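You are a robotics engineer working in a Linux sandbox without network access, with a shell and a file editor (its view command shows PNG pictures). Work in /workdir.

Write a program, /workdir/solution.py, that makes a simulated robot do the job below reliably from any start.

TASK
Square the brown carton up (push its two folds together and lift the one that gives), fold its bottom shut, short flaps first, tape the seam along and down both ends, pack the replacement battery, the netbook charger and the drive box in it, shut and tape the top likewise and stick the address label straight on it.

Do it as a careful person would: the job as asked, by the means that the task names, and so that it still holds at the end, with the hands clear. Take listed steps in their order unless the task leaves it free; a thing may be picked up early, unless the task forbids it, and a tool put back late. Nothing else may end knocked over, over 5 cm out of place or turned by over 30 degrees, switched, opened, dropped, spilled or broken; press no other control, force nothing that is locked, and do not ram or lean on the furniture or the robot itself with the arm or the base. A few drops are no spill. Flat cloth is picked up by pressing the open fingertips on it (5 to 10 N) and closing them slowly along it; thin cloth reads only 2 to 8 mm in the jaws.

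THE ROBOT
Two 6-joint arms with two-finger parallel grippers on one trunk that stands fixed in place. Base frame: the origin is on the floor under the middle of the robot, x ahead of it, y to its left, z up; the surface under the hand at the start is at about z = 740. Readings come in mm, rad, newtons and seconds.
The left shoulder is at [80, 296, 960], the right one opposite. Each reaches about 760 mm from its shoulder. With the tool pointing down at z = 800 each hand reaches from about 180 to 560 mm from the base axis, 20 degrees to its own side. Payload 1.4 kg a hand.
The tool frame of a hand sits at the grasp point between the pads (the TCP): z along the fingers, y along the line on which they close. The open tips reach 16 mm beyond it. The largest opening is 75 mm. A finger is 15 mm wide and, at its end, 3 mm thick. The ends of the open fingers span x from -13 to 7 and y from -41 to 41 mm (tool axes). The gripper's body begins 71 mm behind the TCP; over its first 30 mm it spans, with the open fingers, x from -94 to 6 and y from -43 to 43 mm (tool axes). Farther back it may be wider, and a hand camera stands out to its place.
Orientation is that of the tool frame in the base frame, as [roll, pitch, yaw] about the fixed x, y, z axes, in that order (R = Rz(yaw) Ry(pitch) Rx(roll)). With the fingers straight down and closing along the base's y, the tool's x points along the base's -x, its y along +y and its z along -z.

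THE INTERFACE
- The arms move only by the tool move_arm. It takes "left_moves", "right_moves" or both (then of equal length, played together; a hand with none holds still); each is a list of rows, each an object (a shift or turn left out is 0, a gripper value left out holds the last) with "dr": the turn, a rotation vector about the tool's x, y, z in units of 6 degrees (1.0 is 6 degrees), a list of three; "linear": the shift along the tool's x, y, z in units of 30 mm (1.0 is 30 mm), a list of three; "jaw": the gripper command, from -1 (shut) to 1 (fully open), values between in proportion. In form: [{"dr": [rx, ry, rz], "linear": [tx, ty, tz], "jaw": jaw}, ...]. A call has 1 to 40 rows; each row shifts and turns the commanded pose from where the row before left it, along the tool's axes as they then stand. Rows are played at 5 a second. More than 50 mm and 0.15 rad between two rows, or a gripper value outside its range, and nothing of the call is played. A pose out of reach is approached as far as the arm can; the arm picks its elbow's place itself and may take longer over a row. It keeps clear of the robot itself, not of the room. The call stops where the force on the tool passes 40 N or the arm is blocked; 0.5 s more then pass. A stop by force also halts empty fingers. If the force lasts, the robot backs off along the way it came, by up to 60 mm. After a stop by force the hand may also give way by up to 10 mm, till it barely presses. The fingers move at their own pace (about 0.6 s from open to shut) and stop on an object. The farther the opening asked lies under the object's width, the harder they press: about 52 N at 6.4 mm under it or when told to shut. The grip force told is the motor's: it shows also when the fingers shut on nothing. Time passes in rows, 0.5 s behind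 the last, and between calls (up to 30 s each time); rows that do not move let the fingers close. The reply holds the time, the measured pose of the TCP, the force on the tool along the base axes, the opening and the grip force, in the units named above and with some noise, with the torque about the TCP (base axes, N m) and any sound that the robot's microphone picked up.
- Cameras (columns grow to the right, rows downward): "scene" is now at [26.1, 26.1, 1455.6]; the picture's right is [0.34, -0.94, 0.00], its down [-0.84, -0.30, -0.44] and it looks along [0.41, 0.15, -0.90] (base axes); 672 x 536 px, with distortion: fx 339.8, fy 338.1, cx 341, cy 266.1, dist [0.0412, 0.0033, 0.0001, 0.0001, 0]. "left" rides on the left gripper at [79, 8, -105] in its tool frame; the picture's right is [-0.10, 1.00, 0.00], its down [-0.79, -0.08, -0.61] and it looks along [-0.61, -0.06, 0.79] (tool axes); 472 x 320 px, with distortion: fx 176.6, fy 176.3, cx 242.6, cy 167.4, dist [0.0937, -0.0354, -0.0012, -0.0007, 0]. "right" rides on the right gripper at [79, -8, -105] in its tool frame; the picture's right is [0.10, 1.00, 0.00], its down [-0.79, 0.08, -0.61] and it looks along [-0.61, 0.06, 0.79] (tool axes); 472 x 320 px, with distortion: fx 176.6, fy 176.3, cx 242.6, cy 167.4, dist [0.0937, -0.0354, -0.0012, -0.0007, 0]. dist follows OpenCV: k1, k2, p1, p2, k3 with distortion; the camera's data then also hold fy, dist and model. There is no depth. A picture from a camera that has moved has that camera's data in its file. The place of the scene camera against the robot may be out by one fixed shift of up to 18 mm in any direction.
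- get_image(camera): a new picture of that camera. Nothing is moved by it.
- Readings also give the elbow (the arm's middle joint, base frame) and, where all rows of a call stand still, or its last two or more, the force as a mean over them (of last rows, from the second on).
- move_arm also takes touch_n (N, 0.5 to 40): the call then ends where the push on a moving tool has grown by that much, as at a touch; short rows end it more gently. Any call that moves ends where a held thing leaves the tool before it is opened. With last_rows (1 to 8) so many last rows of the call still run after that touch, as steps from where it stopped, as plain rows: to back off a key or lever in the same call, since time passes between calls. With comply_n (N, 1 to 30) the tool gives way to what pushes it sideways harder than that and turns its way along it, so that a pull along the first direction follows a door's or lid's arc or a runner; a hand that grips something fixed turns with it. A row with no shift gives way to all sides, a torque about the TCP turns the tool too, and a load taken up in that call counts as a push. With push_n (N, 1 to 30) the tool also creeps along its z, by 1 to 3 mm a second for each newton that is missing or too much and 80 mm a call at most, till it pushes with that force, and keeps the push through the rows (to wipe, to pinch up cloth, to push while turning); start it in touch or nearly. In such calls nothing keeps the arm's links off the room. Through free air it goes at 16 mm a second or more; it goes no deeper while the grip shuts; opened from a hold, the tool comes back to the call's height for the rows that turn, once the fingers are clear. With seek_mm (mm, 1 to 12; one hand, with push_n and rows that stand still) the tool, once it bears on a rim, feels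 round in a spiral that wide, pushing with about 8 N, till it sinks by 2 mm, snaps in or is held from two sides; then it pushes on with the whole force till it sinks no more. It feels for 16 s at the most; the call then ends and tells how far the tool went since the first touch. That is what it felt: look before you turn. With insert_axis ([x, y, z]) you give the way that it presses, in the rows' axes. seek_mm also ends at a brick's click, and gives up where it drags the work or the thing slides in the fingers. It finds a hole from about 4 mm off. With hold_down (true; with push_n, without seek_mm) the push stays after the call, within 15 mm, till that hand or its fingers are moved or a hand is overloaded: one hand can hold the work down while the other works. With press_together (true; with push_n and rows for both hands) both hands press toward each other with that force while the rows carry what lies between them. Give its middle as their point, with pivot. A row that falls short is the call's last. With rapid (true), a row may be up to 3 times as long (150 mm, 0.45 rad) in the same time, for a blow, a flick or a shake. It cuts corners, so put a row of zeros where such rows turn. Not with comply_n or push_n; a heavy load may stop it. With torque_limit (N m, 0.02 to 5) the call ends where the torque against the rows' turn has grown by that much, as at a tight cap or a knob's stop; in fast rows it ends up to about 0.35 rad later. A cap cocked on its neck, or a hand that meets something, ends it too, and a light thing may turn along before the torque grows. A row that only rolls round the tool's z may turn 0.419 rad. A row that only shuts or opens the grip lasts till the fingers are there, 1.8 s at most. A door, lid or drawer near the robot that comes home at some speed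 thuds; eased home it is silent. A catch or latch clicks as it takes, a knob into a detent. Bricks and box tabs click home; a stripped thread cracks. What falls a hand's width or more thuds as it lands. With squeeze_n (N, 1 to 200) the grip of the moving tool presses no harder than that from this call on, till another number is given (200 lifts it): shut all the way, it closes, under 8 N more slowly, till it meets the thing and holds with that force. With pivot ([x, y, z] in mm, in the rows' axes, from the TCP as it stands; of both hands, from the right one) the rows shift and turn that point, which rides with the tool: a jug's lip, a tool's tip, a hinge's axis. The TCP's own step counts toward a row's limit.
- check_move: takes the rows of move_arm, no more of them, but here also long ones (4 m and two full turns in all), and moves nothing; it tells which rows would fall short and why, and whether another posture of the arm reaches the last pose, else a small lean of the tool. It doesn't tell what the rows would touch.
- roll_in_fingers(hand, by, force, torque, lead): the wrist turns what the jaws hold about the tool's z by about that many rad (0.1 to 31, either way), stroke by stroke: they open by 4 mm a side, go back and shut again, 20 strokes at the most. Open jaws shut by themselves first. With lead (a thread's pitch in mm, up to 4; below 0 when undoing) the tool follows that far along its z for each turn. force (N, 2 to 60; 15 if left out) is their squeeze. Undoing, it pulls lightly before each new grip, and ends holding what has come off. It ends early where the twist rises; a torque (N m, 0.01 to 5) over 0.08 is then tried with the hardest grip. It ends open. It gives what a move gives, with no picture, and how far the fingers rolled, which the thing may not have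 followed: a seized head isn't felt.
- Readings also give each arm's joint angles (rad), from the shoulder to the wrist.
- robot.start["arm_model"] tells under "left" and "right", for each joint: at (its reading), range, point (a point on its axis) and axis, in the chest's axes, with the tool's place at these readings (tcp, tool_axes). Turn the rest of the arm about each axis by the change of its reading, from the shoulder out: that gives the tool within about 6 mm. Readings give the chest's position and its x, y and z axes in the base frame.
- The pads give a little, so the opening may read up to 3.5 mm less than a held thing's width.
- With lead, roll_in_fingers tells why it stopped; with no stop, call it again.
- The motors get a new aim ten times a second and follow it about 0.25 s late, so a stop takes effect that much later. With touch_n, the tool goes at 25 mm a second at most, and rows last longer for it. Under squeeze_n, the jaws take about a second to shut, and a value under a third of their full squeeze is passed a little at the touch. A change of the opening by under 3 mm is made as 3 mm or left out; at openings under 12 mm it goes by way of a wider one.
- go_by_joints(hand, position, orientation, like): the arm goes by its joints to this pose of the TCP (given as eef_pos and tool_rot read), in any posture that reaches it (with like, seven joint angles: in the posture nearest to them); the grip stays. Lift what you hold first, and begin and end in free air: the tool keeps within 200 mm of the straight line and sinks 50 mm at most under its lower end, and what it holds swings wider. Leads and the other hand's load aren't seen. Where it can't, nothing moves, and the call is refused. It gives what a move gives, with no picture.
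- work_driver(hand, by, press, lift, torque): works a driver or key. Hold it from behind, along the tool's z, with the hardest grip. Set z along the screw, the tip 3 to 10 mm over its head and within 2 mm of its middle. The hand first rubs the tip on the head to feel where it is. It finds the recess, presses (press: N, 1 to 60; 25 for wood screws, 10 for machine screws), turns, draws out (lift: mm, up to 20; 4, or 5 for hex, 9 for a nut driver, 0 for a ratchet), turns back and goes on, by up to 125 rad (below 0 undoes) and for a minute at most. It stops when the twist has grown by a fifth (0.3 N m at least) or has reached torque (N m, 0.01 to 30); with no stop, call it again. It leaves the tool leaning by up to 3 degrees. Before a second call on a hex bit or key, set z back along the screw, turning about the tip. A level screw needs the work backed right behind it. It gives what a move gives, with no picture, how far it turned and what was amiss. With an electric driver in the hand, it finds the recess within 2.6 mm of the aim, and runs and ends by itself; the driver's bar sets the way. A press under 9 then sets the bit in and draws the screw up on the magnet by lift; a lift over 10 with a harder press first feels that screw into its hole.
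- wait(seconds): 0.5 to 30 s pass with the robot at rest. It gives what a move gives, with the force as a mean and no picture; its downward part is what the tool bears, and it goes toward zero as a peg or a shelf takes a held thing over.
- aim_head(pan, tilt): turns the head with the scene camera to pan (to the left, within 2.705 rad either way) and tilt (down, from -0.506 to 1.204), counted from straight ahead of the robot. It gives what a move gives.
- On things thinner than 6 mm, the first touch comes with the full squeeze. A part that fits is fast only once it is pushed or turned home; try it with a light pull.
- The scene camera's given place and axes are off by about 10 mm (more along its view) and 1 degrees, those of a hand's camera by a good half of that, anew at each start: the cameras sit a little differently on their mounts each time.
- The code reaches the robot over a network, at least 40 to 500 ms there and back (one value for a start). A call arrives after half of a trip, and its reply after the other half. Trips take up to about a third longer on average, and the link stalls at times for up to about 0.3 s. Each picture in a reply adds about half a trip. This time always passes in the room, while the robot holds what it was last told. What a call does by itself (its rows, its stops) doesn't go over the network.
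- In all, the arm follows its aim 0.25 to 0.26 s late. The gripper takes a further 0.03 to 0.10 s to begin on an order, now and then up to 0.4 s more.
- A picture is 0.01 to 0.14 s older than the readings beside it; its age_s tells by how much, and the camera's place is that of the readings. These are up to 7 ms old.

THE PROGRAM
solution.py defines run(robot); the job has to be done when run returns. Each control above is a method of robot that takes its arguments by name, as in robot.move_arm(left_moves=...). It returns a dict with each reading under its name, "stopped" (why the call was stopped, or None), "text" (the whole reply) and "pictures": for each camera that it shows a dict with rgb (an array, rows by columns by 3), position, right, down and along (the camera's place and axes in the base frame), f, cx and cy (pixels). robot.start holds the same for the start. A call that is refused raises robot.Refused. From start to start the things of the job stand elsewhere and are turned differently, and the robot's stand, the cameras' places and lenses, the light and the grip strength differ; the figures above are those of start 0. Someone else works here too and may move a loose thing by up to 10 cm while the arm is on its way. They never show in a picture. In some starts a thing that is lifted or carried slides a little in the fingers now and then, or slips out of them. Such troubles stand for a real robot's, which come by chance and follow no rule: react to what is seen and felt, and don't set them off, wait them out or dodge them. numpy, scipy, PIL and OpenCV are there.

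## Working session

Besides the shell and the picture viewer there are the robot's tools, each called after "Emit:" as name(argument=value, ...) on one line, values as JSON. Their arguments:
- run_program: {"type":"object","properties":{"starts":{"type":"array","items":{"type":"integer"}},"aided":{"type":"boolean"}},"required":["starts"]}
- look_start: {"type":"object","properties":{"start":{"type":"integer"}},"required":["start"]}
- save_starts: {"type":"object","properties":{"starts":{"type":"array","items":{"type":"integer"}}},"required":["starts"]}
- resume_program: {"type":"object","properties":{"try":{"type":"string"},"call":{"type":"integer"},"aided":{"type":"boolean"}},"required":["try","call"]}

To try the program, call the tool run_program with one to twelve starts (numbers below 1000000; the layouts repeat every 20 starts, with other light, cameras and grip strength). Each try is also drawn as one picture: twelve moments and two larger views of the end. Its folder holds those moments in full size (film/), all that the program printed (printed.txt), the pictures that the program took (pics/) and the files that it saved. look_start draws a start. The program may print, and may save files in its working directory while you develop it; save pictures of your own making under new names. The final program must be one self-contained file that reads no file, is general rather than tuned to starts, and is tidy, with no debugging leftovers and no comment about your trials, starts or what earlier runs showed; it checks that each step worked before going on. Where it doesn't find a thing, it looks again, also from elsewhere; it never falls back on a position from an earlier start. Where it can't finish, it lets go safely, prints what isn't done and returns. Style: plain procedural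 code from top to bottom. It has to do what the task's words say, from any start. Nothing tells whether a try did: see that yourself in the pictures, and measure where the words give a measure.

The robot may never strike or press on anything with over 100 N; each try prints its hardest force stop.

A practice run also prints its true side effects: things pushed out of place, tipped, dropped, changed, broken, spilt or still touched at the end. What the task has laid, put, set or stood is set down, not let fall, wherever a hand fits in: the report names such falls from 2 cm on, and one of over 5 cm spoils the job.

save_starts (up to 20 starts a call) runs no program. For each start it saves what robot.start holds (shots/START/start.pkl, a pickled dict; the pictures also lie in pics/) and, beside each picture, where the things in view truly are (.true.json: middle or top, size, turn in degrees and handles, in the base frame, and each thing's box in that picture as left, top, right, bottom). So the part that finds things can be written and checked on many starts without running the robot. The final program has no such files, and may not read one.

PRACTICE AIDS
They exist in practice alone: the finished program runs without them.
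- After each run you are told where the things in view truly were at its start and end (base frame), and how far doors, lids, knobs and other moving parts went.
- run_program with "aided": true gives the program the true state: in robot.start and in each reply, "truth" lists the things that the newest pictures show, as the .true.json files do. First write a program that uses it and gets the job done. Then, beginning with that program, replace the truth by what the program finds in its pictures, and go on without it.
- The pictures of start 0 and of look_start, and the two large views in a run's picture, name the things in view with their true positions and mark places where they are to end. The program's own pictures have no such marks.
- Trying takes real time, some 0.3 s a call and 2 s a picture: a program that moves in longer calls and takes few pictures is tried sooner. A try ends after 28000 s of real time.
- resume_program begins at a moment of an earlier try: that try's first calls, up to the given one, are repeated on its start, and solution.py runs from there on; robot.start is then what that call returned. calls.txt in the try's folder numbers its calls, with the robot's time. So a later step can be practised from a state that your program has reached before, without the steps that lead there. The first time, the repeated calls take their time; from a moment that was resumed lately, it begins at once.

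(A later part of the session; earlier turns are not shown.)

Emit:
run_program(starts=[40,41,42,43,44,45,46,47,48,49,50,51], aided=true)

```text
start 40: the program ran to its end; ended at 2630 s after 1035 calls; force stops 0; side effects: none; picture: runs/090_start40/film.png
truly, at the start (base frame, mm): brown carton middle [264.0, 34.0, 742.0], turned -82.0 degrees; replacement battery middle [210.0, 329.0, 749.0], turned 90.0 degrees; brown carton inside top [225.0, 28.0, 813.0], turned -82.0 degrees; netbook charger middle [510.0, 138.0, 754.0], turned -58.0 degrees; drive box middle [352.0, 397.0, 751.0], turned 164.0 degrees; address label middle [607.0, -85.0, 815.0], turned -101.0 degrees; brown carton back wall middle [284.0, -105.0, 751.0], turned to 178.0 degrees (shut 90.0, open 0.0); brown carton back bottom flap middle [203.0, -116.0, 751.0], turned to 0.0 degrees (shut 90.0, open 0.0); brown carton back top flap middle [364.0, -93.0, 751.0], turned to 0.0 degrees (shut 90.0, open 0.0); brown carton left wall middle [259.0, 74.0, 748.0], turned to 2.0 degrees (shut 90.0, open 0.0); brown carton front bottom flap middle [184.0, 22.0, 742.0], turned to 0.0 degrees (shut 90.0, open 0.0); brown carton front top flap middle [345.0, 45.0, 742.0], turned to 0.0 degrees (shut 90.0, open 0.0); brown carton left bottom flap middle [182.0, 63.0, 748.0], turned to 0.0 degrees (shut 90.0, open 0.0); brown carton left top flap middle [335.0, 84.0, 748.0], turned to 0.0 degrees (shut 90.0, open 0.0); red tape gun middle [401.0, -272.0, 769.0], turned 11.0 degrees; label feeder middle [633.0, -90.0, 777.0], turned -101.0 degrees
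truly, at the end (base frame, mm): brown carton middle [424.0, 8.0, 787.0], turned 164.0 degrees; address label middle [442.0, 105.0, 835.0], turned -108.0 degrees; folded blue t-shirt middle [313.0, -630.0, 771.0], turned -89.0 degrees; folded grey t-shirt middle [305.0, -638.0, 750.0], turned -91.0 degrees
truly, parts that move: brown carton back wall turns from 90 (shut) to 0 (open) degrees: 178 at the start, 45 to 178 on the way, 92 at the end; brown carton back bottom flap turns from 90 (shut) to 0 (open) degrees: 0 at the start, -11.6 to 90.4 on the way, 90 at the end; brown carton back top flap turns from 90 (shut) to 0 (open) degrees: 0 at the start, -11.9 to 90.4 on the way, 90.3 at the end; brown carton left wall turns from 90 (shut) to 0 (open) degrees: 2 at the start, 2 to 135 on the way, 88 at the end; brown carton front bottom flap turns from 90 (shut) to 0 (open) degrees: 0 at the start, -0.6 to 90.3 on the way, 90 at the end; brown carton front top flap turns from 90 (shut) to 0 (open) degrees: 0 at the start, -1.3 to 90.3 on the way, 90.1 at the end; brown carton left bottom flap turns from 90 (shut) to 0 (open) degrees: 0 at the start, 0 to 150 on the way, 89.7 at the end; brown carton left top flap turns from 90 (shut) to 0 (open) degrees: 0 at the start, -0.5 to 146.8 on the way, 90 at the end
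624 Trouble: the left arm finds no free way
798 Trouble: a long flap did not go down
1035 The carton is done

start 41: the program ran to its end; ended at 698 s after 329 calls; force stops 0; side effects: none; picture: runs/090_start41/film.png
truly, at the start (base frame, mm): brown carton middle [499.0, 41.0, 742.0], turned -82.0 degrees; replacement battery middle [592.0, 375.0, 749.0], turned 123.0 degrees; brown carton inside top [459.0, 36.0, 813.0], turned -82.0 degrees; netbook charger middle [398.0, 332.0, 754.0], turned -49.0 degrees; drive box middle [472.0, 218.0, 751.0], turned -6.0 degrees; brown carton front bottom flap middle [418.0, 31.0, 742.0], turned to 0.0 degrees (shut 90.0, open 0.0); brown carton left bottom flap middle [417.0, 71.0, 748.0], turned to 0.0 degrees (shut 90.0, open 0.0); brown carton back bottom flap middle [437.0, -108.0, 751.0], turned to 0.0 degrees (shut 90.0, open 0.0); brown carton left wall middle [493.0, 81.0, 748.0], turned to 2.0 degrees (shut 90.0, open 0.0); brown carton back wall middle [517.0, -97.0, 751.0], turned to 178.0 degrees (shut 90.0, open 0.0); brown carton left top flap middle [570.0, 91.0, 748.0], turned to 0.0 degrees (shut 90.0, open 0.0); brown carton front top flap middle [579.0, 52.0, 742.0], turned to 0.0 degrees (shut 90.0, open 0.0); brown carton back top flap middle [598.0, -87.0, 751.0], turned to 0.0 degrees (shut 90.0, open 0.0)
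truly, at the end (base frame, mm): brown carton middle [341.0, -195.0, 856.0], turned -69.0 degrees; replacement battery middle [592.0, 375.0, 749.0], turned 123.0 degrees; brown carton inside top [408.0, -170.0, 896.0], turned -69.0 degrees; netbook charger middle [391.0, 381.0, 754.0], turned -34.0 degrees; drive box middle [494.0, 357.0, 751.0], turned -66.0 degrees; address label middle [715.0, -131.0, 815.0], turned -69.0 degrees; brown carton right bottom flap middle [452.0, -303.0, 934.0], turned to -0.7 degrees (shut 90.0, open 0.0); folded blue t-shirt middle [463.0, -630.0, 771.0], turned -89.0 degrees; folded grey t-shirt middle [455.0, -638.0, 750.0], turned -91.0 degrees
truly, parts that move: brown carton front bottom flap turns from 90 (shut) to 0 (open) degrees: 0 at the start, -7.6 to 0.3 on the way, -1.3 at the end; brown carton left bottom flap turns from 90 (shut) to 0 (open) degrees: 0 at the start, 0 to 8 on the way, 1.5 at the end; brown carton back bottom flap turns from 90 (shut) to 0 (open) degrees: 0 at the start, -8.5 to 0 on the way, -4.1 at the end; brown carton left wall turns from 90 (shut) to 0 (open) degrees: 2 at the start, 2 to 135 on the way, 66.2 at the end; brown carton back wall turns from 90 (shut) to 0 (open) degrees: 178 at the start, 45 to 178 on the way, 113.8 at the end; brown carton left top flap turns from 90 (shut) to 0 (open) degrees: 0 at the start, 0 to 1.9 on the way, 0.4 at the end; brown carton front top flap turns from 90 (shut) to 0 (open) degrees: 0 at the start, -2.5 to 1.3 on the way, 1.3 at the end; brown carton back top flap turns from 90 (shut) to 0 (open) degrees: 0 at the start, -0.4 to 0.5 on the way, 0.5 at the end
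242 Trouble: a short flap did not go down
295 Trouble: the carton is not to be seen
312 Trouble: the carton is not to be seen
329 Trouble: the carton is not to be seen
329 Not done 5 fold the bottom's long flaps

start 42: the program ran to its end; ended at 1035 s after 472 calls; force stops 0; side effects: none; picture: runs/090_start42/film.png
truly, at the start (base frame, mm): brown carton middle [312.0, -74.0, 742.0], turned -90.0 degrees; replacement battery middle [327.0, 268.0, 749.0], turned -34.0 degrees; brown carton inside top [272.0, -74.0, 813.0], turned -90.0 degrees; netbook charger middle [259.0, 147.0, 754.0], turned 160.0 degrees; drive box middle [487.0, 159.0, 751.0], turned 113.0 degrees; address label middle [514.0, -215.0, 815.0], turned -71.0 degrees; brown carton left wall middle [311.0, -33.0, 748.0], turned to 2.0 degrees (shut 90.0, open 0.0); brown carton back wall middle [313.0, -213.0, 751.0], turned to 178.0 degrees (shut 90.0, open 0.0); brown carton front top flap middle [393.0, -73.0, 742.0], turned to 0.0 degrees (shut 90.0, open 0.0); brown carton front bottom flap middle [230.0, -74.0, 742.0], turned to 0.0 degrees (shut 90.0, open 0.0); brown carton left top flap middle [389.0, -33.0, 748.0], turned to 0.0 degrees (shut 90.0, open 0.0); brown carton left bottom flap middle [234.0, -34.0, 748.0], turned to 0.0 degrees (shut 90.0, open 0.0); brown carton back top flap middle [394.0, -213.0, 751.0], turned to 0.0 degrees (shut 90.0, open 0.0); brown carton back bottom flap middle [231.0, -214.0, 751.0], turned to 0.0 degrees (shut 90.0, open 0.0); label feeder middle [539.0, -207.0, 777.0], turned -71.0 degrees; red tape gun middle [433.0, -443.0, 769.0], turned -7.0 degrees
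truly, at the end (base frame, mm): brown carton middle [337.0, -19.0, 885.0], turned -22.0 degrees; replacement battery middle [327.0, 268.0, 749.0], turned -34.0 degrees; netbook charger middle [259.0, 154.0, 754.0], turned 167.0 degrees; drive box middle [497.0, 328.0, 751.0], turned 157.0 degrees; address label middle [514.0, -215.0, 815.0], turned -71.0 degrees; folded blue t-shirt middle [313.0, -730.0, 771.0], turned -89.0 degrees; folded grey t-shirt middle [305.0, -738.0, 750.0], turned -91.0 degrees; red tape gun middle [442.0, -450.0, 769.0], turned 33.0 degrees
truly, parts that move: brown carton left wall turns from 90 (shut) to 0 (open) degrees: 2 at the start, 2 to 135 on the way, 87.6 at the end; brown carton back wall turns from 90 (shut) to 0 (open) degrees: 178 at the start, 45 to 178 on the way, 89.6 at the end; brown carton front top flap turns from 90 (shut) to 0 (open) degrees: 0 at the start, -0.1 to 3.5 on the way, 0.3 at the end; brown carton front bottom flap turns from 90 (shut) to 0 (open) degrees: 0 at the start, -154.3 to 0.3 on the way, -60.6 at the end; brown carton left top flap turns from 90 (shut) to 0 (open) degrees: 0 at the start, 0 to 1 on the way, 0.8 at the end; brown carton left bottom flap turns from 90 (shut) to 0 (open) degrees: 0 at the start, 0 to 150.6 on the way, 87.1 at the end; brown carton back top flap turns from 90 (shut) to 0 (open) degrees: 0 at the start, 0 to 1.9 on the way, 0.9 at the end; brown carton back bottom flap turns from 90 (shut) to 0 (open) degrees: 0 at the start, -9.8 to 29.8 on the way, 12.8 at the end
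252 Trouble: the carton is not to be seen
375 Trouble: the long flaps could not be held shut
415 Trouble: the long flaps could not be held shut
456 Trouble: the long flaps could not be held shut
472 Not done 7 tape the bottom

start 43: the program ran to its end; ended at 1294 s after 561 calls; force stops 1, the hardest at 40 N; side effects: none; picture: runs/090_start43/film.png
truly, at the start (base frame, mm): replacement battery middle [490.0, 289.0, 749.0], turned -27.0 degrees; brown carton inside top [380.0, -30.0, 813.0], turned -90.0 degrees; netbook charger middle [488.0, 151.0, 754.0], turned -9.0 degrees; drive box middle [614.0, 28.0, 751.0], turned 123.0 degrees; address label middle [650.0, -190.0, 815.0], turned -90.0 degrees; brown carton back bottom flap middle [339.0, -170.0, 751.0], turned to 0.0 degrees (shut 90.0, open 0.0); brown carton back wall middle [420.0, -170.0, 751.0], turned to 178.0 degrees (shut 90.0, open 0.0); brown carton front bottom flap middle [339.0, -30.0, 742.0], turned to 0.0 degrees (shut 90.0, open 0.0); brown carton left bottom flap middle [343.0, 10.0, 748.0], turned to 0.0 degrees (shut 90.0, open 0.0); brown carton left wall middle [420.0, 10.0, 748.0], turned to 2.0 degrees (shut 90.0, open 0.0); brown carton back top flap middle [501.0, -170.0, 751.0], turned to 0.0 degrees (shut 90.0, open 0.0); brown carton front top flap middle [501.0, -30.0, 742.0], turned to 0.0 degrees (shut 90.0, open 0.0); brown carton left top flap middle [497.0, 10.0, 748.0], turned to 0.0 degrees (shut 90.0, open 0.0); red tape gun middle [464.0, -406.0, 769.0], turned 10.0 degrees; label feeder middle [676.0, -190.0, 777.0], turned -90.0 degrees
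truly, at the end (base frame, mm): brown carton middle [412.0, 8.0, 856.0], turned -13.0 degrees; replacement battery middle [490.0, 289.0, 749.0], turned -27.0 degrees; brown carton inside top [427.0, 78.0, 896.0], turned -13.0 degrees; netbook charger middle [313.0, 327.0, 754.0], turned 52.0 degrees; drive box middle [614.0, 28.0, 751.0], turned 123.0 degrees; address label middle [650.0, -190.0, 815.0], turned -90.0 degrees; folded blue t-shirt middle [413.0, -730.0, 771.0], turned -89.0 degrees; folded grey t-shirt middle [405.0, -738.0, 750.0], turned -91.0 degrees
truly, parts that move: brown carton back bottom flap turns from 90 (shut) to 0 (open) degrees: 0 at the start, -10.8 to 90.3 on the way, 90.3 at the end; brown carton back wall turns from 90 (shut) to 0 (open) degrees: 178 at the start, 45 to 178 on the way, 92.8 at the end; brown carton front bottom flap turns from 90 (shut) to 0 (open) degrees: 0 at the start, -1.2 to 90.4 on the way, 90.4 at the end; brown carton left bottom flap turns from 90 (shut) to 0 (open) degrees: 0 at the start, 0 to 150.9 on the way, 90.1 at the end; brown carton left wall turns from 90 (shut) to 0 (open) degrees: 2 at the start, 2 to 135 on the way, 87.2 at the end; brown carton back top flap turns from 90 (shut) to 0 (open) degrees: 0 at the start, -0.5 to 1.6 on the way, -0.2 at the end; brown carton front top flap turns from 90 (shut) to 0 (open) degrees: 0 at the start, -0.8 to 2.2 on the way, 0.8 at the end; brown carton left top flap turns from 90 (shut) to 0 (open) degrees: 0 at the start, 0 to 1.6 on the way, 1.2 at the end
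399 Trouble: the tape gun ran off its way
470 Trouble: the tape gun ran off its way
544 Trouble: the tape gun ran off its way
561 Not done 7 tape the bottom

start 44: the program ran to its end; ended at 2146 s after 1012 calls; force stops 0; side effects: none; picture: runs/090_start44/film.png
truly, at the start (base frame, mm): brown carton middle [258.0, -77.0, 742.0], turned -65.0 degrees; replacement battery middle [287.0, 257.0, 749.0], turned -142.0 degrees; brown carton inside top [222.0, -94.0, 813.0], turned -65.0 degrees; netbook charger middle [301.0, 116.0, 754.0], turned -121.0 degrees; drive box middle [479.0, 121.0, 751.0], turned -20.0 degrees; address label middle [578.0, -246.0, 815.0], turned -94.0 degrees; brown carton back wall middle [318.0, -203.0, 751.0], turned to 178.0 degrees (shut 90.0, open 0.0); brown carton back top flap middle [391.0, -168.0, 751.0], turned to 0.0 degrees (shut 90.0, open 0.0); brown carton back bottom flap middle [244.0, -238.0, 751.0], turned to 0.0 degrees (shut 90.0, open 0.0); brown carton front top flap middle [331.0, -42.0, 742.0], turned to 0.0 degrees (shut 90.0, open 0.0); brown carton front bottom flap middle [184.0, -111.0, 742.0], turned to 0.0 degrees (shut 90.0, open 0.0); label feeder middle [604.0, -248.0, 777.0], turned -94.0 degrees; brown carton left wall middle [241.0, -40.0, 748.0], turned to 2.0 degrees (shut 90.0, open 0.0); brown carton left top flap middle [311.0, -7.0, 748.0], turned to 0.0 degrees (shut 90.0, open 0.0); brown carton left bottom flap middle [171.0, -74.0, 748.0], turned to 0.0 degrees (shut 90.0, open 0.0); red tape gun middle [438.0, -473.0, 769.0], turned -3.0 degrees
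truly, at the end (base frame, mm): brown carton middle [442.0, 31.0, 787.0], turned -22.0 degrees; address label middle [410.0, -53.0, 835.0], turned -111.0 degrees; folded blue t-shirt middle [313.0, -780.0, 771.0], turned -89.0 degrees; red tape gun middle [438.0, -472.0, 769.0], turned -2.0 degrees
truly, parts that move: brown carton back wall turns from 90 (shut) to 0 (open) degrees: 178 at the start, 45 to 178 on the way, 92.7 at the end; brown carton back top flap turns from 90 (shut) to 0 (open) degrees: 0 at the start, -1.7 to 90.3 on the way, 90.3 at the end; brown carton back bottom flap turns from 90 (shut) to 0 (open) degrees: 0 at the start, -11.6 to 90.4 on the way, 90 at the end; brown carton front top flap turns from 90 (shut) to 0 (open) degrees: 0 at the start, -9.3 to 90.4 on the way, 90.2 at the end; brown carton front bottom flap turns from 90 (shut) to 0 (open) degrees: 0 at the start, 0 to 90.3 on the way, 90 at the end; brown carton left wall turns from 90 (shut) to 0 (open) degrees: 2 at the start, 2 to 135 on the way, 87.3 at the end; brown carton left top flap turns from 90 (shut) to 0 (open) degrees: 0 at the start, -3.5 to 138.3 on the way, 90 at the end; brown carton left bottom flap turns from 90 (shut) to 0 (open) degrees: 0 at the start, 0 to 150 on the way, 89.7 at the end
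1012 The carton is done

start 45: the program ran to its end; ended at 2404 s after 1013 calls; force stops 1, the hardest at 40 N; side effects: none; picture: runs/090_start45/film.png
truly, at the start (base frame, mm): brown carton middle [390.0, -6.0, 742.0], turned -105.0 degrees; replacement battery middle [387.0, 358.0, 749.0], turned 150.0 degrees; brown carton inside top [351.0, 4.0, 813.0], turned -105.0 degrees; netbook charger middle [255.0, 175.0, 754.0], turned 107.0 degrees; drive box middle [561.0, 193.0, 751.0], turned 71.0 degrees; address label middle [544.0, -154.0, 815.0], turned -105.0 degrees; brown carton back bottom flap middle [274.0, -120.0, 751.0], turned to 0.0 degrees (shut 90.0, open 0.0); brown carton back wall middle [353.0, -141.0, 751.0], turned to 178.0 degrees (shut 90.0, open 0.0); brown carton back top flap middle [431.0, -163.0, 751.0], turned to 0.0 degrees (shut 90.0, open 0.0); brown carton left bottom flap middle [325.0, 53.0, 748.0], turned to 0.0 degrees (shut 90.0, open 0.0); brown carton front bottom flap middle [311.0, 15.0, 742.0], turned to 0.0 degrees (shut 90.0, open 0.0); brown carton left wall middle [400.0, 32.0, 748.0], turned to 2.0 degrees (shut 90.0, open 0.0); brown carton front top flap middle [468.0, -28.0, 742.0], turned to 0.0 degrees (shut 90.0, open 0.0); brown carton left top flap middle [475.0, 12.0, 748.0], turned to 0.0 degrees (shut 90.0, open 0.0); label feeder middle [569.0, -160.0, 777.0], turned -105.0 degrees; red tape gun middle [468.0, -430.0, 769.0], turned -4.0 degrees
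truly, at the end (base frame, mm): brown carton middle [404.0, -24.0, 787.0], turned 156.0 degrees; address label middle [439.0, 70.0, 835.0], turned -114.0 degrees; folded blue t-shirt middle [363.0, -730.0, 771.0], turned -89.0 degrees; folded grey t-shirt middle [355.0, -738.0, 750.0], turned -91.0 degrees
truly, parts that move: brown carton back bottom flap turns from 90 (shut) to 0 (open) degrees: 0 at the start, -10.9 to 90.4 on the way, 90 at the end; brown carton back wall turns from 90 (shut) to 0 (open) degrees: 178 at the start, 45 to 178 on the way, 92 at the end; brown carton back top flap turns from 90 (shut) to 0 (open) degrees: 0 at the start, -8.9 to 90.4 on the way, 90.3 at the end; brown carton left bottom flap turns from 90 (shut) to 0 (open) degrees: 0 at the start, 0 to 150.7 on the way, 89.7 at the end; brown carton front bottom flap turns from 90 (shut) to 0 (open) degrees: 0 at the start, -1.3 to 90.4 on the way, 90 at the end; brown carton left wall turns from 90 (shut) to 0 (open) degrees: 2 at the start, 2 to 135 on the way, 88.1 at the end; brown carton front top flap turns from 90 (shut) to 0 (open) degrees: 0 at the start, -2.4 to 90.3 on the way, 90.2 at the end; brown carton left top flap turns from 90 (shut) to 0 (open) degrees: 0 at the start, -14.2 to 146.7 on the way, 90 at the end
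603 Trouble: the left arm finds no free way
1013 The carton is done

start 46: the program ran to its end; ended at 2608 s after 1107 calls; force stops 1, the hardest at 40 N; side effects: none; picture: runs/090_start46/film.png
truly, at the start (base frame, mm): brown carton middle [403.0, -139.0, 742.0], turned -86.0 degrees; replacement battery middle [514.0, 214.0, 749.0], turned -147.0 degrees; brown carton inside top [364.0, -142.0, 813.0], turned -86.0 degrees; netbook charger middle [635.0, -60.0, 754.0], turned -18.0 degrees; drive box middle [589.0, 70.0, 751.0], turned 74.0 degrees; address label middle [612.0, -298.0, 815.0], turned -111.0 degrees; brown carton back bottom flap middle [333.0, -285.0, 751.0], turned to 0.0 degrees (shut 90.0, open 0.0); brown carton back wall middle [414.0, -279.0, 751.0], turned to 178.0 degrees (shut 90.0, open 0.0); brown carton front bottom flap middle [322.0, -146.0, 742.0], turned to 0.0 degrees (shut 90.0, open 0.0); brown carton left bottom flap middle [323.0, -105.0, 748.0], turned to 0.0 degrees (shut 90.0, open 0.0); brown carton left wall middle [400.0, -99.0, 748.0], turned to 2.0 degrees (shut 90.0, open 0.0); brown carton back top flap middle [495.0, -272.0, 751.0], turned to 0.0 degrees (shut 90.0, open 0.0); brown carton front top flap middle [484.0, -133.0, 742.0], turned to 0.0 degrees (shut 90.0, open 0.0); brown carton left top flap middle [477.0, -93.0, 748.0], turned to 0.0 degrees (shut 90.0, open 0.0); label feeder middle [636.0, -308.0, 777.0], turned -111.0 degrees; red tape gun middle [488.0, -522.0, 769.0], turned 16.0 degrees
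truly, at the end (base frame, mm): brown carton middle [397.0, -97.0, 787.0], turned 161.0 degrees; address label middle [409.0, -46.0, 835.0], turned -109.0 degrees
truly, parts that move: brown carton back bottom flap turns from 90 (shut) to 0 (open) degrees: 0 at the start, -10.6 to 90.3 on the way, 90 at the end; brown carton back wall turns from 90 (shut) to 0 (open) degrees: 178 at the start, 45 to 178 on the way, 92.2 at the end; brown carton front bottom flap turns from 90 (shut) to 0 (open) degrees: 0 at the start, 0 to 90.4 on the way, 90 at the end; brown carton left bottom flap turns from 90 (shut) to 0 (open) degrees: 0 at the start, 0 to 150.4 on the way, 89.7 at the end; brown carton left wall turns from 90 (shut) to 0 (open) degrees: 2 at the start, 2 to 135 on the way, 87.8 at the end; brown carton back top flap turns from 90 (shut) to 0 (open) degrees: 0 at the start, -1.7 to 90.3 on the way, 90.2 at the end; brown carton front top flap turns from 90 (shut) to 0 (open) degrees: 0 at the start, -6.3 to 90.3 on the way, 90.3 at the end; brown carton left top flap turns from 90 (shut) to 0 (open) degrees: 0 at the start, -1.5 to 138.4 on the way, 90 at the end
1107 The carton is done

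start 47: the program ran to its end; ended at 2279 s after 960 calls; force stops 0; side effects: none; picture: runs/090_start47/film.png
truly, at the start (base frame, mm): brown carton middle [362.0, -119.0, 742.0], turned -90.0 degrees; replacement battery middle [343.0, 239.0, 749.0], turned -1.0 degrees; brown carton inside top [323.0, -119.0, 813.0], turned -90.0 degrees; netbook charger middle [376.0, 96.0, 754.0], turned -121.0 degrees; drive box middle [497.0, 57.0, 751.0], turned 52.0 degrees; address label middle [672.0, -232.0, 815.0], turned -109.0 degrees; brown carton back wall middle [362.0, -259.0, 751.0], turned to 178.0 degrees (shut 90.0, open 0.0); brown carton back bottom flap middle [280.0, -259.0, 751.0], turned to 0.0 degrees (shut 90.0, open 0.0); brown carton back top flap middle [443.0, -260.0, 751.0], turned to 0.0 degrees (shut 90.0, open 0.0); brown carton front bottom flap middle [281.0, -119.0, 742.0], turned to 0.0 degrees (shut 90.0, open 0.0); brown carton left wall middle [363.0, -79.0, 748.0], turned to 2.0 degrees (shut 90.0, open 0.0); brown carton left bottom flap middle [285.0, -79.0, 748.0], turned to 0.0 degrees (shut 90.0, open 0.0); brown carton front top flap middle [444.0, -120.0, 742.0], turned to 0.0 degrees (shut 90.0, open 0.0); brown carton left top flap middle [440.0, -80.0, 748.0], turned to 0.0 degrees (shut 90.0, open 0.0); red tape gun middle [493.0, -474.0, 769.0], turned 17.0 degrees; label feeder middle [696.0, -241.0, 777.0], turned -109.0 degrees
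truly, at the end (base frame, mm): brown carton middle [432.0, 53.0, 787.0], turned -18.0 degrees; address label middle [408.0, -40.0, 835.0], turned -109.0 degrees; folded blue t-shirt middle [363.0, -780.0, 771.0], turned -89.0 degrees; folded grey t-shirt middle [355.0, -788.0, 750.0], turned -91.0 degrees
truly, parts that move: brown carton back wall turns from 90 (shut) to 0 (open) degrees: 178 at the start, 45 to 178 on the way, 92.2 at the end; brown carton back bottom flap turns from 90 (shut) to 0 (open) degrees: 0 at the start, -11.2 to 90.3 on the way, 90 at the end; brown carton back top flap turns from 90 (shut) to 0 (open) degrees: 0 at the start, -6.9 to 90.3 on the way, 90.3 at the end; brown carton front bottom flap turns from 90 (shut) to 0 (open) degrees: 0 at the start, -0.3 to 90.3 on the way, 90 at the end; brown carton left wall turns from 90 (shut) to 0 (open) degrees: 2 at the start, 2 to 135 on the way, 87.8 at the end; brown carton left bottom flap turns from 90 (shut) to 0 (open) degrees: 0 at the start, 0 to 150.4 on the way, 89.7 at the end; brown carton front top flap turns from 90 (shut) to 0 (open) degrees: 0 at the start, -1.9 to 90.4 on the way, 90.2 at the end; brown carton left top flap turns from 90 (shut) to 0 (open) degrees: 0 at the start, -1.5 to 146.7 on the way, 90 at the end
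960 The carton is done

start 48: the program ran to its end; ended at 685 s after 331 calls; force stops 0; side effects: none; picture: runs/090_start48/film.png
truly, at the start (base frame, mm): brown carton middle [313.0, -17.0, 742.0], turned -113.0 degrees; replacement battery middle [404.0, 261.0, 749.0], turned 4.0 degrees; brown carton inside top [277.0, -1.0, 813.0], turned -113.0 degrees; netbook charger middle [545.0, 170.0, 754.0], turned 39.0 degrees; drive box middle [316.0, 173.0, 751.0], turned -10.0 degrees; address label middle [574.0, -155.0, 815.0], turned -109.0 degrees; brown carton back wall middle [258.0, -145.0, 751.0], turned to 178.0 degrees (shut 90.0, open 0.0); brown carton back top flap middle [332.0, -178.0, 751.0], turned to 0.0 degrees (shut 90.0, open 0.0); brown carton front top flap middle [388.0, -49.0, 742.0], turned to 0.0 degrees (shut 90.0, open 0.0); brown carton back bottom flap middle [183.0, -113.0, 751.0], turned to 0.0 degrees (shut 90.0, open 0.0); brown carton left wall middle [329.0, 20.0, 748.0], turned to 2.0 degrees (shut 90.0, open 0.0); brown carton left top flap middle [400.0, -11.0, 748.0], turned to 0.0 degrees (shut 90.0, open 0.0); brown carton front bottom flap middle [239.0, 15.0, 742.0], turned to 0.0 degrees (shut 90.0, open 0.0); brown carton left bottom flap middle [258.0, 51.0, 748.0], turned to 0.0 degrees (shut 90.0, open 0.0); red tape gun middle [395.0, -389.0, 769.0], turned 19.0 degrees; label feeder middle [599.0, -163.0, 777.0], turned -109.0 degrees
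truly, at the end (base frame, mm): brown carton middle [278.0, 115.0, 856.0], turned -76.0 degrees; replacement battery middle [408.0, 329.0, 749.0], turned 5.0 degrees; brown carton inside top [348.0, 132.0, 896.0], turned -76.0 degrees; netbook charger middle [558.0, 258.0, 754.0], turned 84.0 degrees; drive box middle [239.0, 251.0, 751.0], turned 53.0 degrees; address label middle [574.0, -155.0, 815.0], turned -109.0 degrees; folded blue t-shirt middle [313.0, -680.0, 771.0], turned -89.0 degrees; folded grey t-shirt middle [305.0, -688.0, 750.0], turned -91.0 degrees; brown carton left bottom flap middle [317.0, 190.0, 932.0], turned to 20.9 degrees (shut 90.0, open 0.0)
truly, parts that move: brown carton back wall turns from 90 (shut) to 0 (open) degrees: 178 at the start, 45 to 178 on the way, 122.3 at the end; brown carton back top flap turns from 90 (shut) to 0 (open) degrees: 0 at the start, -2.3 to 7.3 on the way, -0.2 at the end; brown carton front top flap turns from 90 (shut) to 0 (open) degrees: 0 at the start, -0.9 to 1.4 on the way, 0 at the end; brown carton back bottom flap turns from 90 (shut) to 0 (open) degrees: 0 at the start, -39.5 to 0 on the way, -18.8 at the end; brown carton left wall turns from 90 (shut) to 0 (open) degrees: 2 at the start, 2 to 135 on the way, 57.7 at the end; brown carton left top flap turns from 90 (shut) to 0 (open) degrees: 0 at the start, -0.6 to 2.8 on the way, -0.6 at the end; brown carton front bottom flap turns from 90 (shut) to 0 (open) degrees: 0 at the start, -34 to 0.4 on the way, -16.6 at the end; brown carton left bottom flap turns from 90 (shut) to 0 (open) degrees: 0 at the start, 0 to 40.5 on the way, 20.9 at the end
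274 Trouble: a short flap did not go down
301 Trouble: a short flap did not go down
328 Trouble: a short flap did not go down
331 Not done 4 fold the bottom's short flaps

start 49: the program ran to its end; ended at 698 s after 341 calls; force stops 0; side effects: spares carton is still touched; spares carton front bottom is still touched; spares carton right bottom is still touched; picture: runs/090_start49/film.png
truly, at the start (base frame, mm): brown carton middle [289.0, -14.0, 742.0], turned -73.0 degrees; replacement battery middle [461.0, 287.0, 749.0], turned 60.0 degrees; brown carton inside top [251.0, -25.0, 813.0], turned -73.0 degrees; netbook charger middle [324.0, 166.0, 754.0], turned -153.0 degrees; drive box middle [512.0, -49.0, 751.0], turned 77.0 degrees; address label middle [616.0, -285.0, 815.0], turned -80.0 degrees; brown carton back wall middle [331.0, -147.0, 751.0], turned to 178.0 degrees (shut 90.0, open 0.0); brown carton back bottom flap middle [253.0, -171.0, 751.0], turned to 0.0 degrees (shut 90.0, open 0.0); brown carton back top flap middle [408.0, -123.0, 751.0], turned to 0.0 degrees (shut 90.0, open 0.0); brown carton front bottom flap middle [211.0, -38.0, 742.0], turned to 0.0 degrees (shut 90.0, open 0.0); brown carton left wall middle [277.0, 25.0, 748.0], turned to 2.0 degrees (shut 90.0, open 0.0); brown carton front top flap middle [366.0, 11.0, 742.0], turned to 0.0 degrees (shut 90.0, open 0.0); brown carton left bottom flap middle [203.0, 2.0, 748.0], turned to 0.0 degrees (shut 90.0, open 0.0); brown carton left top flap middle [351.0, 48.0, 748.0], turned to 0.0 degrees (shut 90.0, open 0.0); label feeder middle [641.0, -280.0, 777.0], turned -80.0 degrees; red tape gun middle [494.0, -459.0, 769.0], turned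 4.0 degrees
truly, at the end (base frame, mm): brown carton middle [361.0, -623.0, 1087.0], turned 158.0 degrees; replacement battery middle [465.0, 300.0, 749.0], turned 0.0 degrees; netbook charger middle [263.0, 279.0, 754.0], turned -108.0 degrees; drive box middle [603.0, -113.0, 751.0], turned 45.0 degrees; address label middle [616.0, -285.0, 815.0], turned -80.0 degrees; brown carton right bottom flap middle [189.0, -629.0, 1140.0], turned to 10.4 degrees (shut 90.0, open 0.0); brown carton front bottom flap middle [351.0, -628.0, 1168.0], turned to -8.4 degrees (shut 90.0, open 0.0); brown carton right wall middle [197.0, -615.0, 1065.0], turned to 49.9 degrees (shut 90.0, open 0.0); brown carton back bottom flap middle [224.0, -706.0, 1140.0], turned to -9.6 degrees (shut 90.0, open 0.0); brown carton back wall middle [238.0, -692.0, 1062.0], turned to 130.1 degrees (shut 90.0, open 0.0); brown carton right top flap middle [207.0, -605.0, 989.0], turned to -1.4 degrees (shut 90.0, open 0.0); brown carton front top flap middle [372.0, -613.0, 1007.0], turned to -1.4 degrees (shut 90.0, open 0.0); folded blue t-shirt middle [363.0, -780.0, 771.0], turned -89.0 degrees; folded grey t-shirt middle [355.0, -788.0, 750.0], turned -91.0 degrees
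truly, parts that move: brown carton back wall turns from 90 (shut) to 0 (open) degrees: 178 at the start, 45 to 178 on the way, 130.1 at the end; brown carton back bottom flap turns from 90 (shut) to 0 (open) degrees: 0 at the start, -15.8 to 0 on the way, -9.6 at the end; brown carton back top flap turns from 90 (shut) to 0 (open) degrees: 0 at the start, -1.5 to 6.5 on the way, 1.4 at the end; brown carton front bottom flap turns from 90 (shut) to 0 (open) degrees: 0 at the start, -9.5 to 0.2 on the way, -8.4 at the end; brown carton left wall turns from 90 (shut) to 0 (open) degrees: 2 at the start, 2 to 135 on the way, 49.9 at the end; brown carton front top flap turns from 90 (shut) to 0 (open) degrees: 0 at the start, -1.6 to 1.4 on the way, -1.4 at the end; brown carton left bottom flap turns from 90 (shut) to 0 (open) degrees: 0 at the start, 0 to 11.2 on the way, 1.5 at the end; brown carton left top flap turns from 90 (shut) to 0 (open) degrees: 0 at the start, 0 to 3.1 on the way, 1 at the end
277 Trouble: a short flap did not go down
307 Trouble: a short flap did not go down
338 Trouble: a short flap did not go down
341 Not done 4 fold the bottom's short flaps

start 50: the program ran to its end; ended at 994 s after 440 calls; force stops 0; side effects: none; picture: runs/090_start50/film.png
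truly, at the start (base frame, mm): brown carton middle [390.0, 67.0, 742.0], turned -78.0 degrees; replacement battery middle [450.0, 335.0, 749.0], turned -80.0 degrees; brown carton inside top [352.0, 58.0, 813.0], turned -78.0 degrees; netbook charger middle [314.0, 295.0, 754.0], turned 126.0 degrees; drive box middle [581.0, 272.0, 751.0], turned -164.0 degrees; address label middle [601.0, -11.0, 815.0], turned -78.0 degrees; brown carton back bottom flap middle [341.0, -87.0, 751.0], turned to 0.0 degrees (shut 90.0, open 0.0); brown carton front bottom flap middle [311.0, 49.0, 742.0], turned to 0.0 degrees (shut 90.0, open 0.0); brown carton left bottom flap middle [306.0, 89.0, 748.0], turned to 0.0 degrees (shut 90.0, open 0.0); brown carton back wall middle [420.0, -70.0, 751.0], turned to 178.0 degrees (shut 90.0, open 0.0); brown carton left wall middle [382.0, 106.0, 748.0], turned to 2.0 degrees (shut 90.0, open 0.0); brown carton back top flap middle [500.0, -52.0, 751.0], turned to 0.0 degrees (shut 90.0, open 0.0); brown carton front top flap middle [470.0, 84.0, 742.0], turned to 0.0 degrees (shut 90.0, open 0.0); brown carton left top flap middle [457.0, 123.0, 748.0], turned to 0.0 degrees (shut 90.0, open 0.0); label feeder middle [626.0, -5.0, 777.0], turned -78.0 degrees; red tape gun middle [541.0, -311.0, 769.0], turned -10.0 degrees
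truly, at the end (base frame, mm): brown carton middle [409.0, 51.0, 856.0], turned -5.0 degrees; replacement battery middle [445.0, 378.0, 749.0], turned -50.0 degrees; brown carton inside top [415.0, 122.0, 896.0], turned -5.0 degrees; netbook charger middle [321.0, 331.0, 754.0], turned 126.0 degrees; drive box middle [581.0, 272.0, 751.0], turned -164.0 degrees; address label middle [601.0, -11.0, 815.0], turned -78.0 degrees; folded blue t-shirt middle [413.0, -630.0, 771.0], turned -89.0 degrees; folded grey t-shirt middle [405.0, -638.0, 750.0], turned -91.0 degrees
truly, parts that move: brown carton back bottom flap turns from 90 (shut) to 0 (open) degrees: 0 at the start, -12.6 to 90.3 on the way, 90.3 at the end; brown carton front bottom flap turns from 90 (shut) to 0 (open) degrees: 0 at the start, 0 to 90.3 on the way, 90.3 at the end; brown carton left bottom flap turns from 90 (shut) to 0 (open) degrees: 0 at the start, 0 to 150 on the way, 90.1 at the end; brown carton back wall turns from 90 (shut) to 0 (open) degrees: 178 at the start, 45 to 178 on the way, 92.8 at the end; brown carton left wall turns from 90 (shut) to 0 (open) degrees: 2 at the start, 2 to 135 on the way, 87.2 at the end; brown carton back top flap turns from 90 (shut) to 0 (open) degrees: 0 at the start, -0.1 to 2.2 on the way, 0.8 at the end; brown carton front top flap turns from 90 (shut) to 0 (open) degrees: 0 at the start, -1.2 to 1.5 on the way, 0.5 at the end; brown carton left top flap turns from 90 (shut) to 0 (open) degrees: 0 at the start, 0 to 3.5 on the way, 1.2 at the end
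429 Trouble: the tape gun ran off its way
438 Trouble: the right arm finds no free way
440 Trouble: the right arm finds no free way
440 Not done 7 tape the bottom

start 51: the program ran to its end; ended at 2565 s after 1264 calls; force stops 0; side effects: none; picture: runs/090_start51/film.png
truly, at the start (base frame, mm): replacement battery middle [404.0, 262.0, 749.0], turned -84.0 degrees; brown carton inside top [440.0, -153.0, 813.0], turned -94.0 degrees; netbook charger middle [456.0, 55.0, 754.0], turned -30.0 degrees; drive box middle [546.0, 187.0, 751.0], turned 164.0 degrees; address label middle [663.0, -297.0, 815.0], turned -96.0 degrees; brown carton left bottom flap middle [404.0, -111.0, 748.0], turned to 0.0 degrees (shut 90.0, open 0.0); brown carton front bottom flap middle [398.0, -150.0, 742.0], turned to 0.0 degrees (shut 90.0, open 0.0); brown carton left wall middle [482.0, -116.0, 748.0], turned to 2.0 degrees (shut 90.0, open 0.0); brown carton back bottom flap middle [389.0, -290.0, 751.0], turned to 0.0 degrees (shut 90.0, open 0.0); red tape gun middle [517.0, -503.0, 769.0], turned 7.0 degrees; brown carton back wall middle [470.0, -295.0, 751.0], turned to 178.0 degrees (shut 90.0, open 0.0); brown carton left top flap middle [559.0, -120.0, 748.0], turned to 0.0 degrees (shut 90.0, open 0.0); brown carton front top flap middle [560.0, -161.0, 742.0], turned to 0.0 degrees (shut 90.0, open 0.0); brown carton back top flap middle [551.0, -300.0, 751.0], turned to 0.0 degrees (shut 90.0, open 0.0)
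truly, at the end (base frame, mm): brown carton middle [438.0, 136.0, 787.0], turned -13.0 degrees; address label middle [429.0, 42.0, 835.0], turned -104.0 degrees
truly, parts that move: brown carton left bottom flap turns from 90 (shut) to 0 (open) degrees: 0 at the start, 0 to 150.5 on the way, 89.7 at the end; brown carton front bottom flap turns from 90 (shut) to 0 (open) degrees: 0 at the start, -1.2 to 90.4 on the way, 90 at the end; brown carton left wall turns from 90 (shut) to 0 (open) degrees: 2 at the start, 2 to 135 on the way, 88 at the end; brown carton back bottom flap turns from 90 (shut) to 0 (open) degrees: 0 at the start, -10.9 to 90.4 on the way, 90 at the end; brown carton back wall turns from 90 (shut) to 0 (open) degrees: 178 at the start, 45 to 178 on the way, 92 at the end; brown carton left top flap turns from 90 (shut) to 0 (open) degrees: 0 at the start, -1.5 to 146.7 on the way, 90 at the end; brown carton front top flap turns from 90 (shut) to 0 (open) degrees: 0 at the start, -1.2 to 90.4 on the way, 90.2 at the end; brown carton back top flap turns from 90 (shut) to 0 (open) degrees: 0 at the start, -8.5 to 90.3 on the way, 90.3 at the end
502 Trouble: the tape did not stick all the way
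692 Trouble: no room for the battery
1264 The carton is done
```

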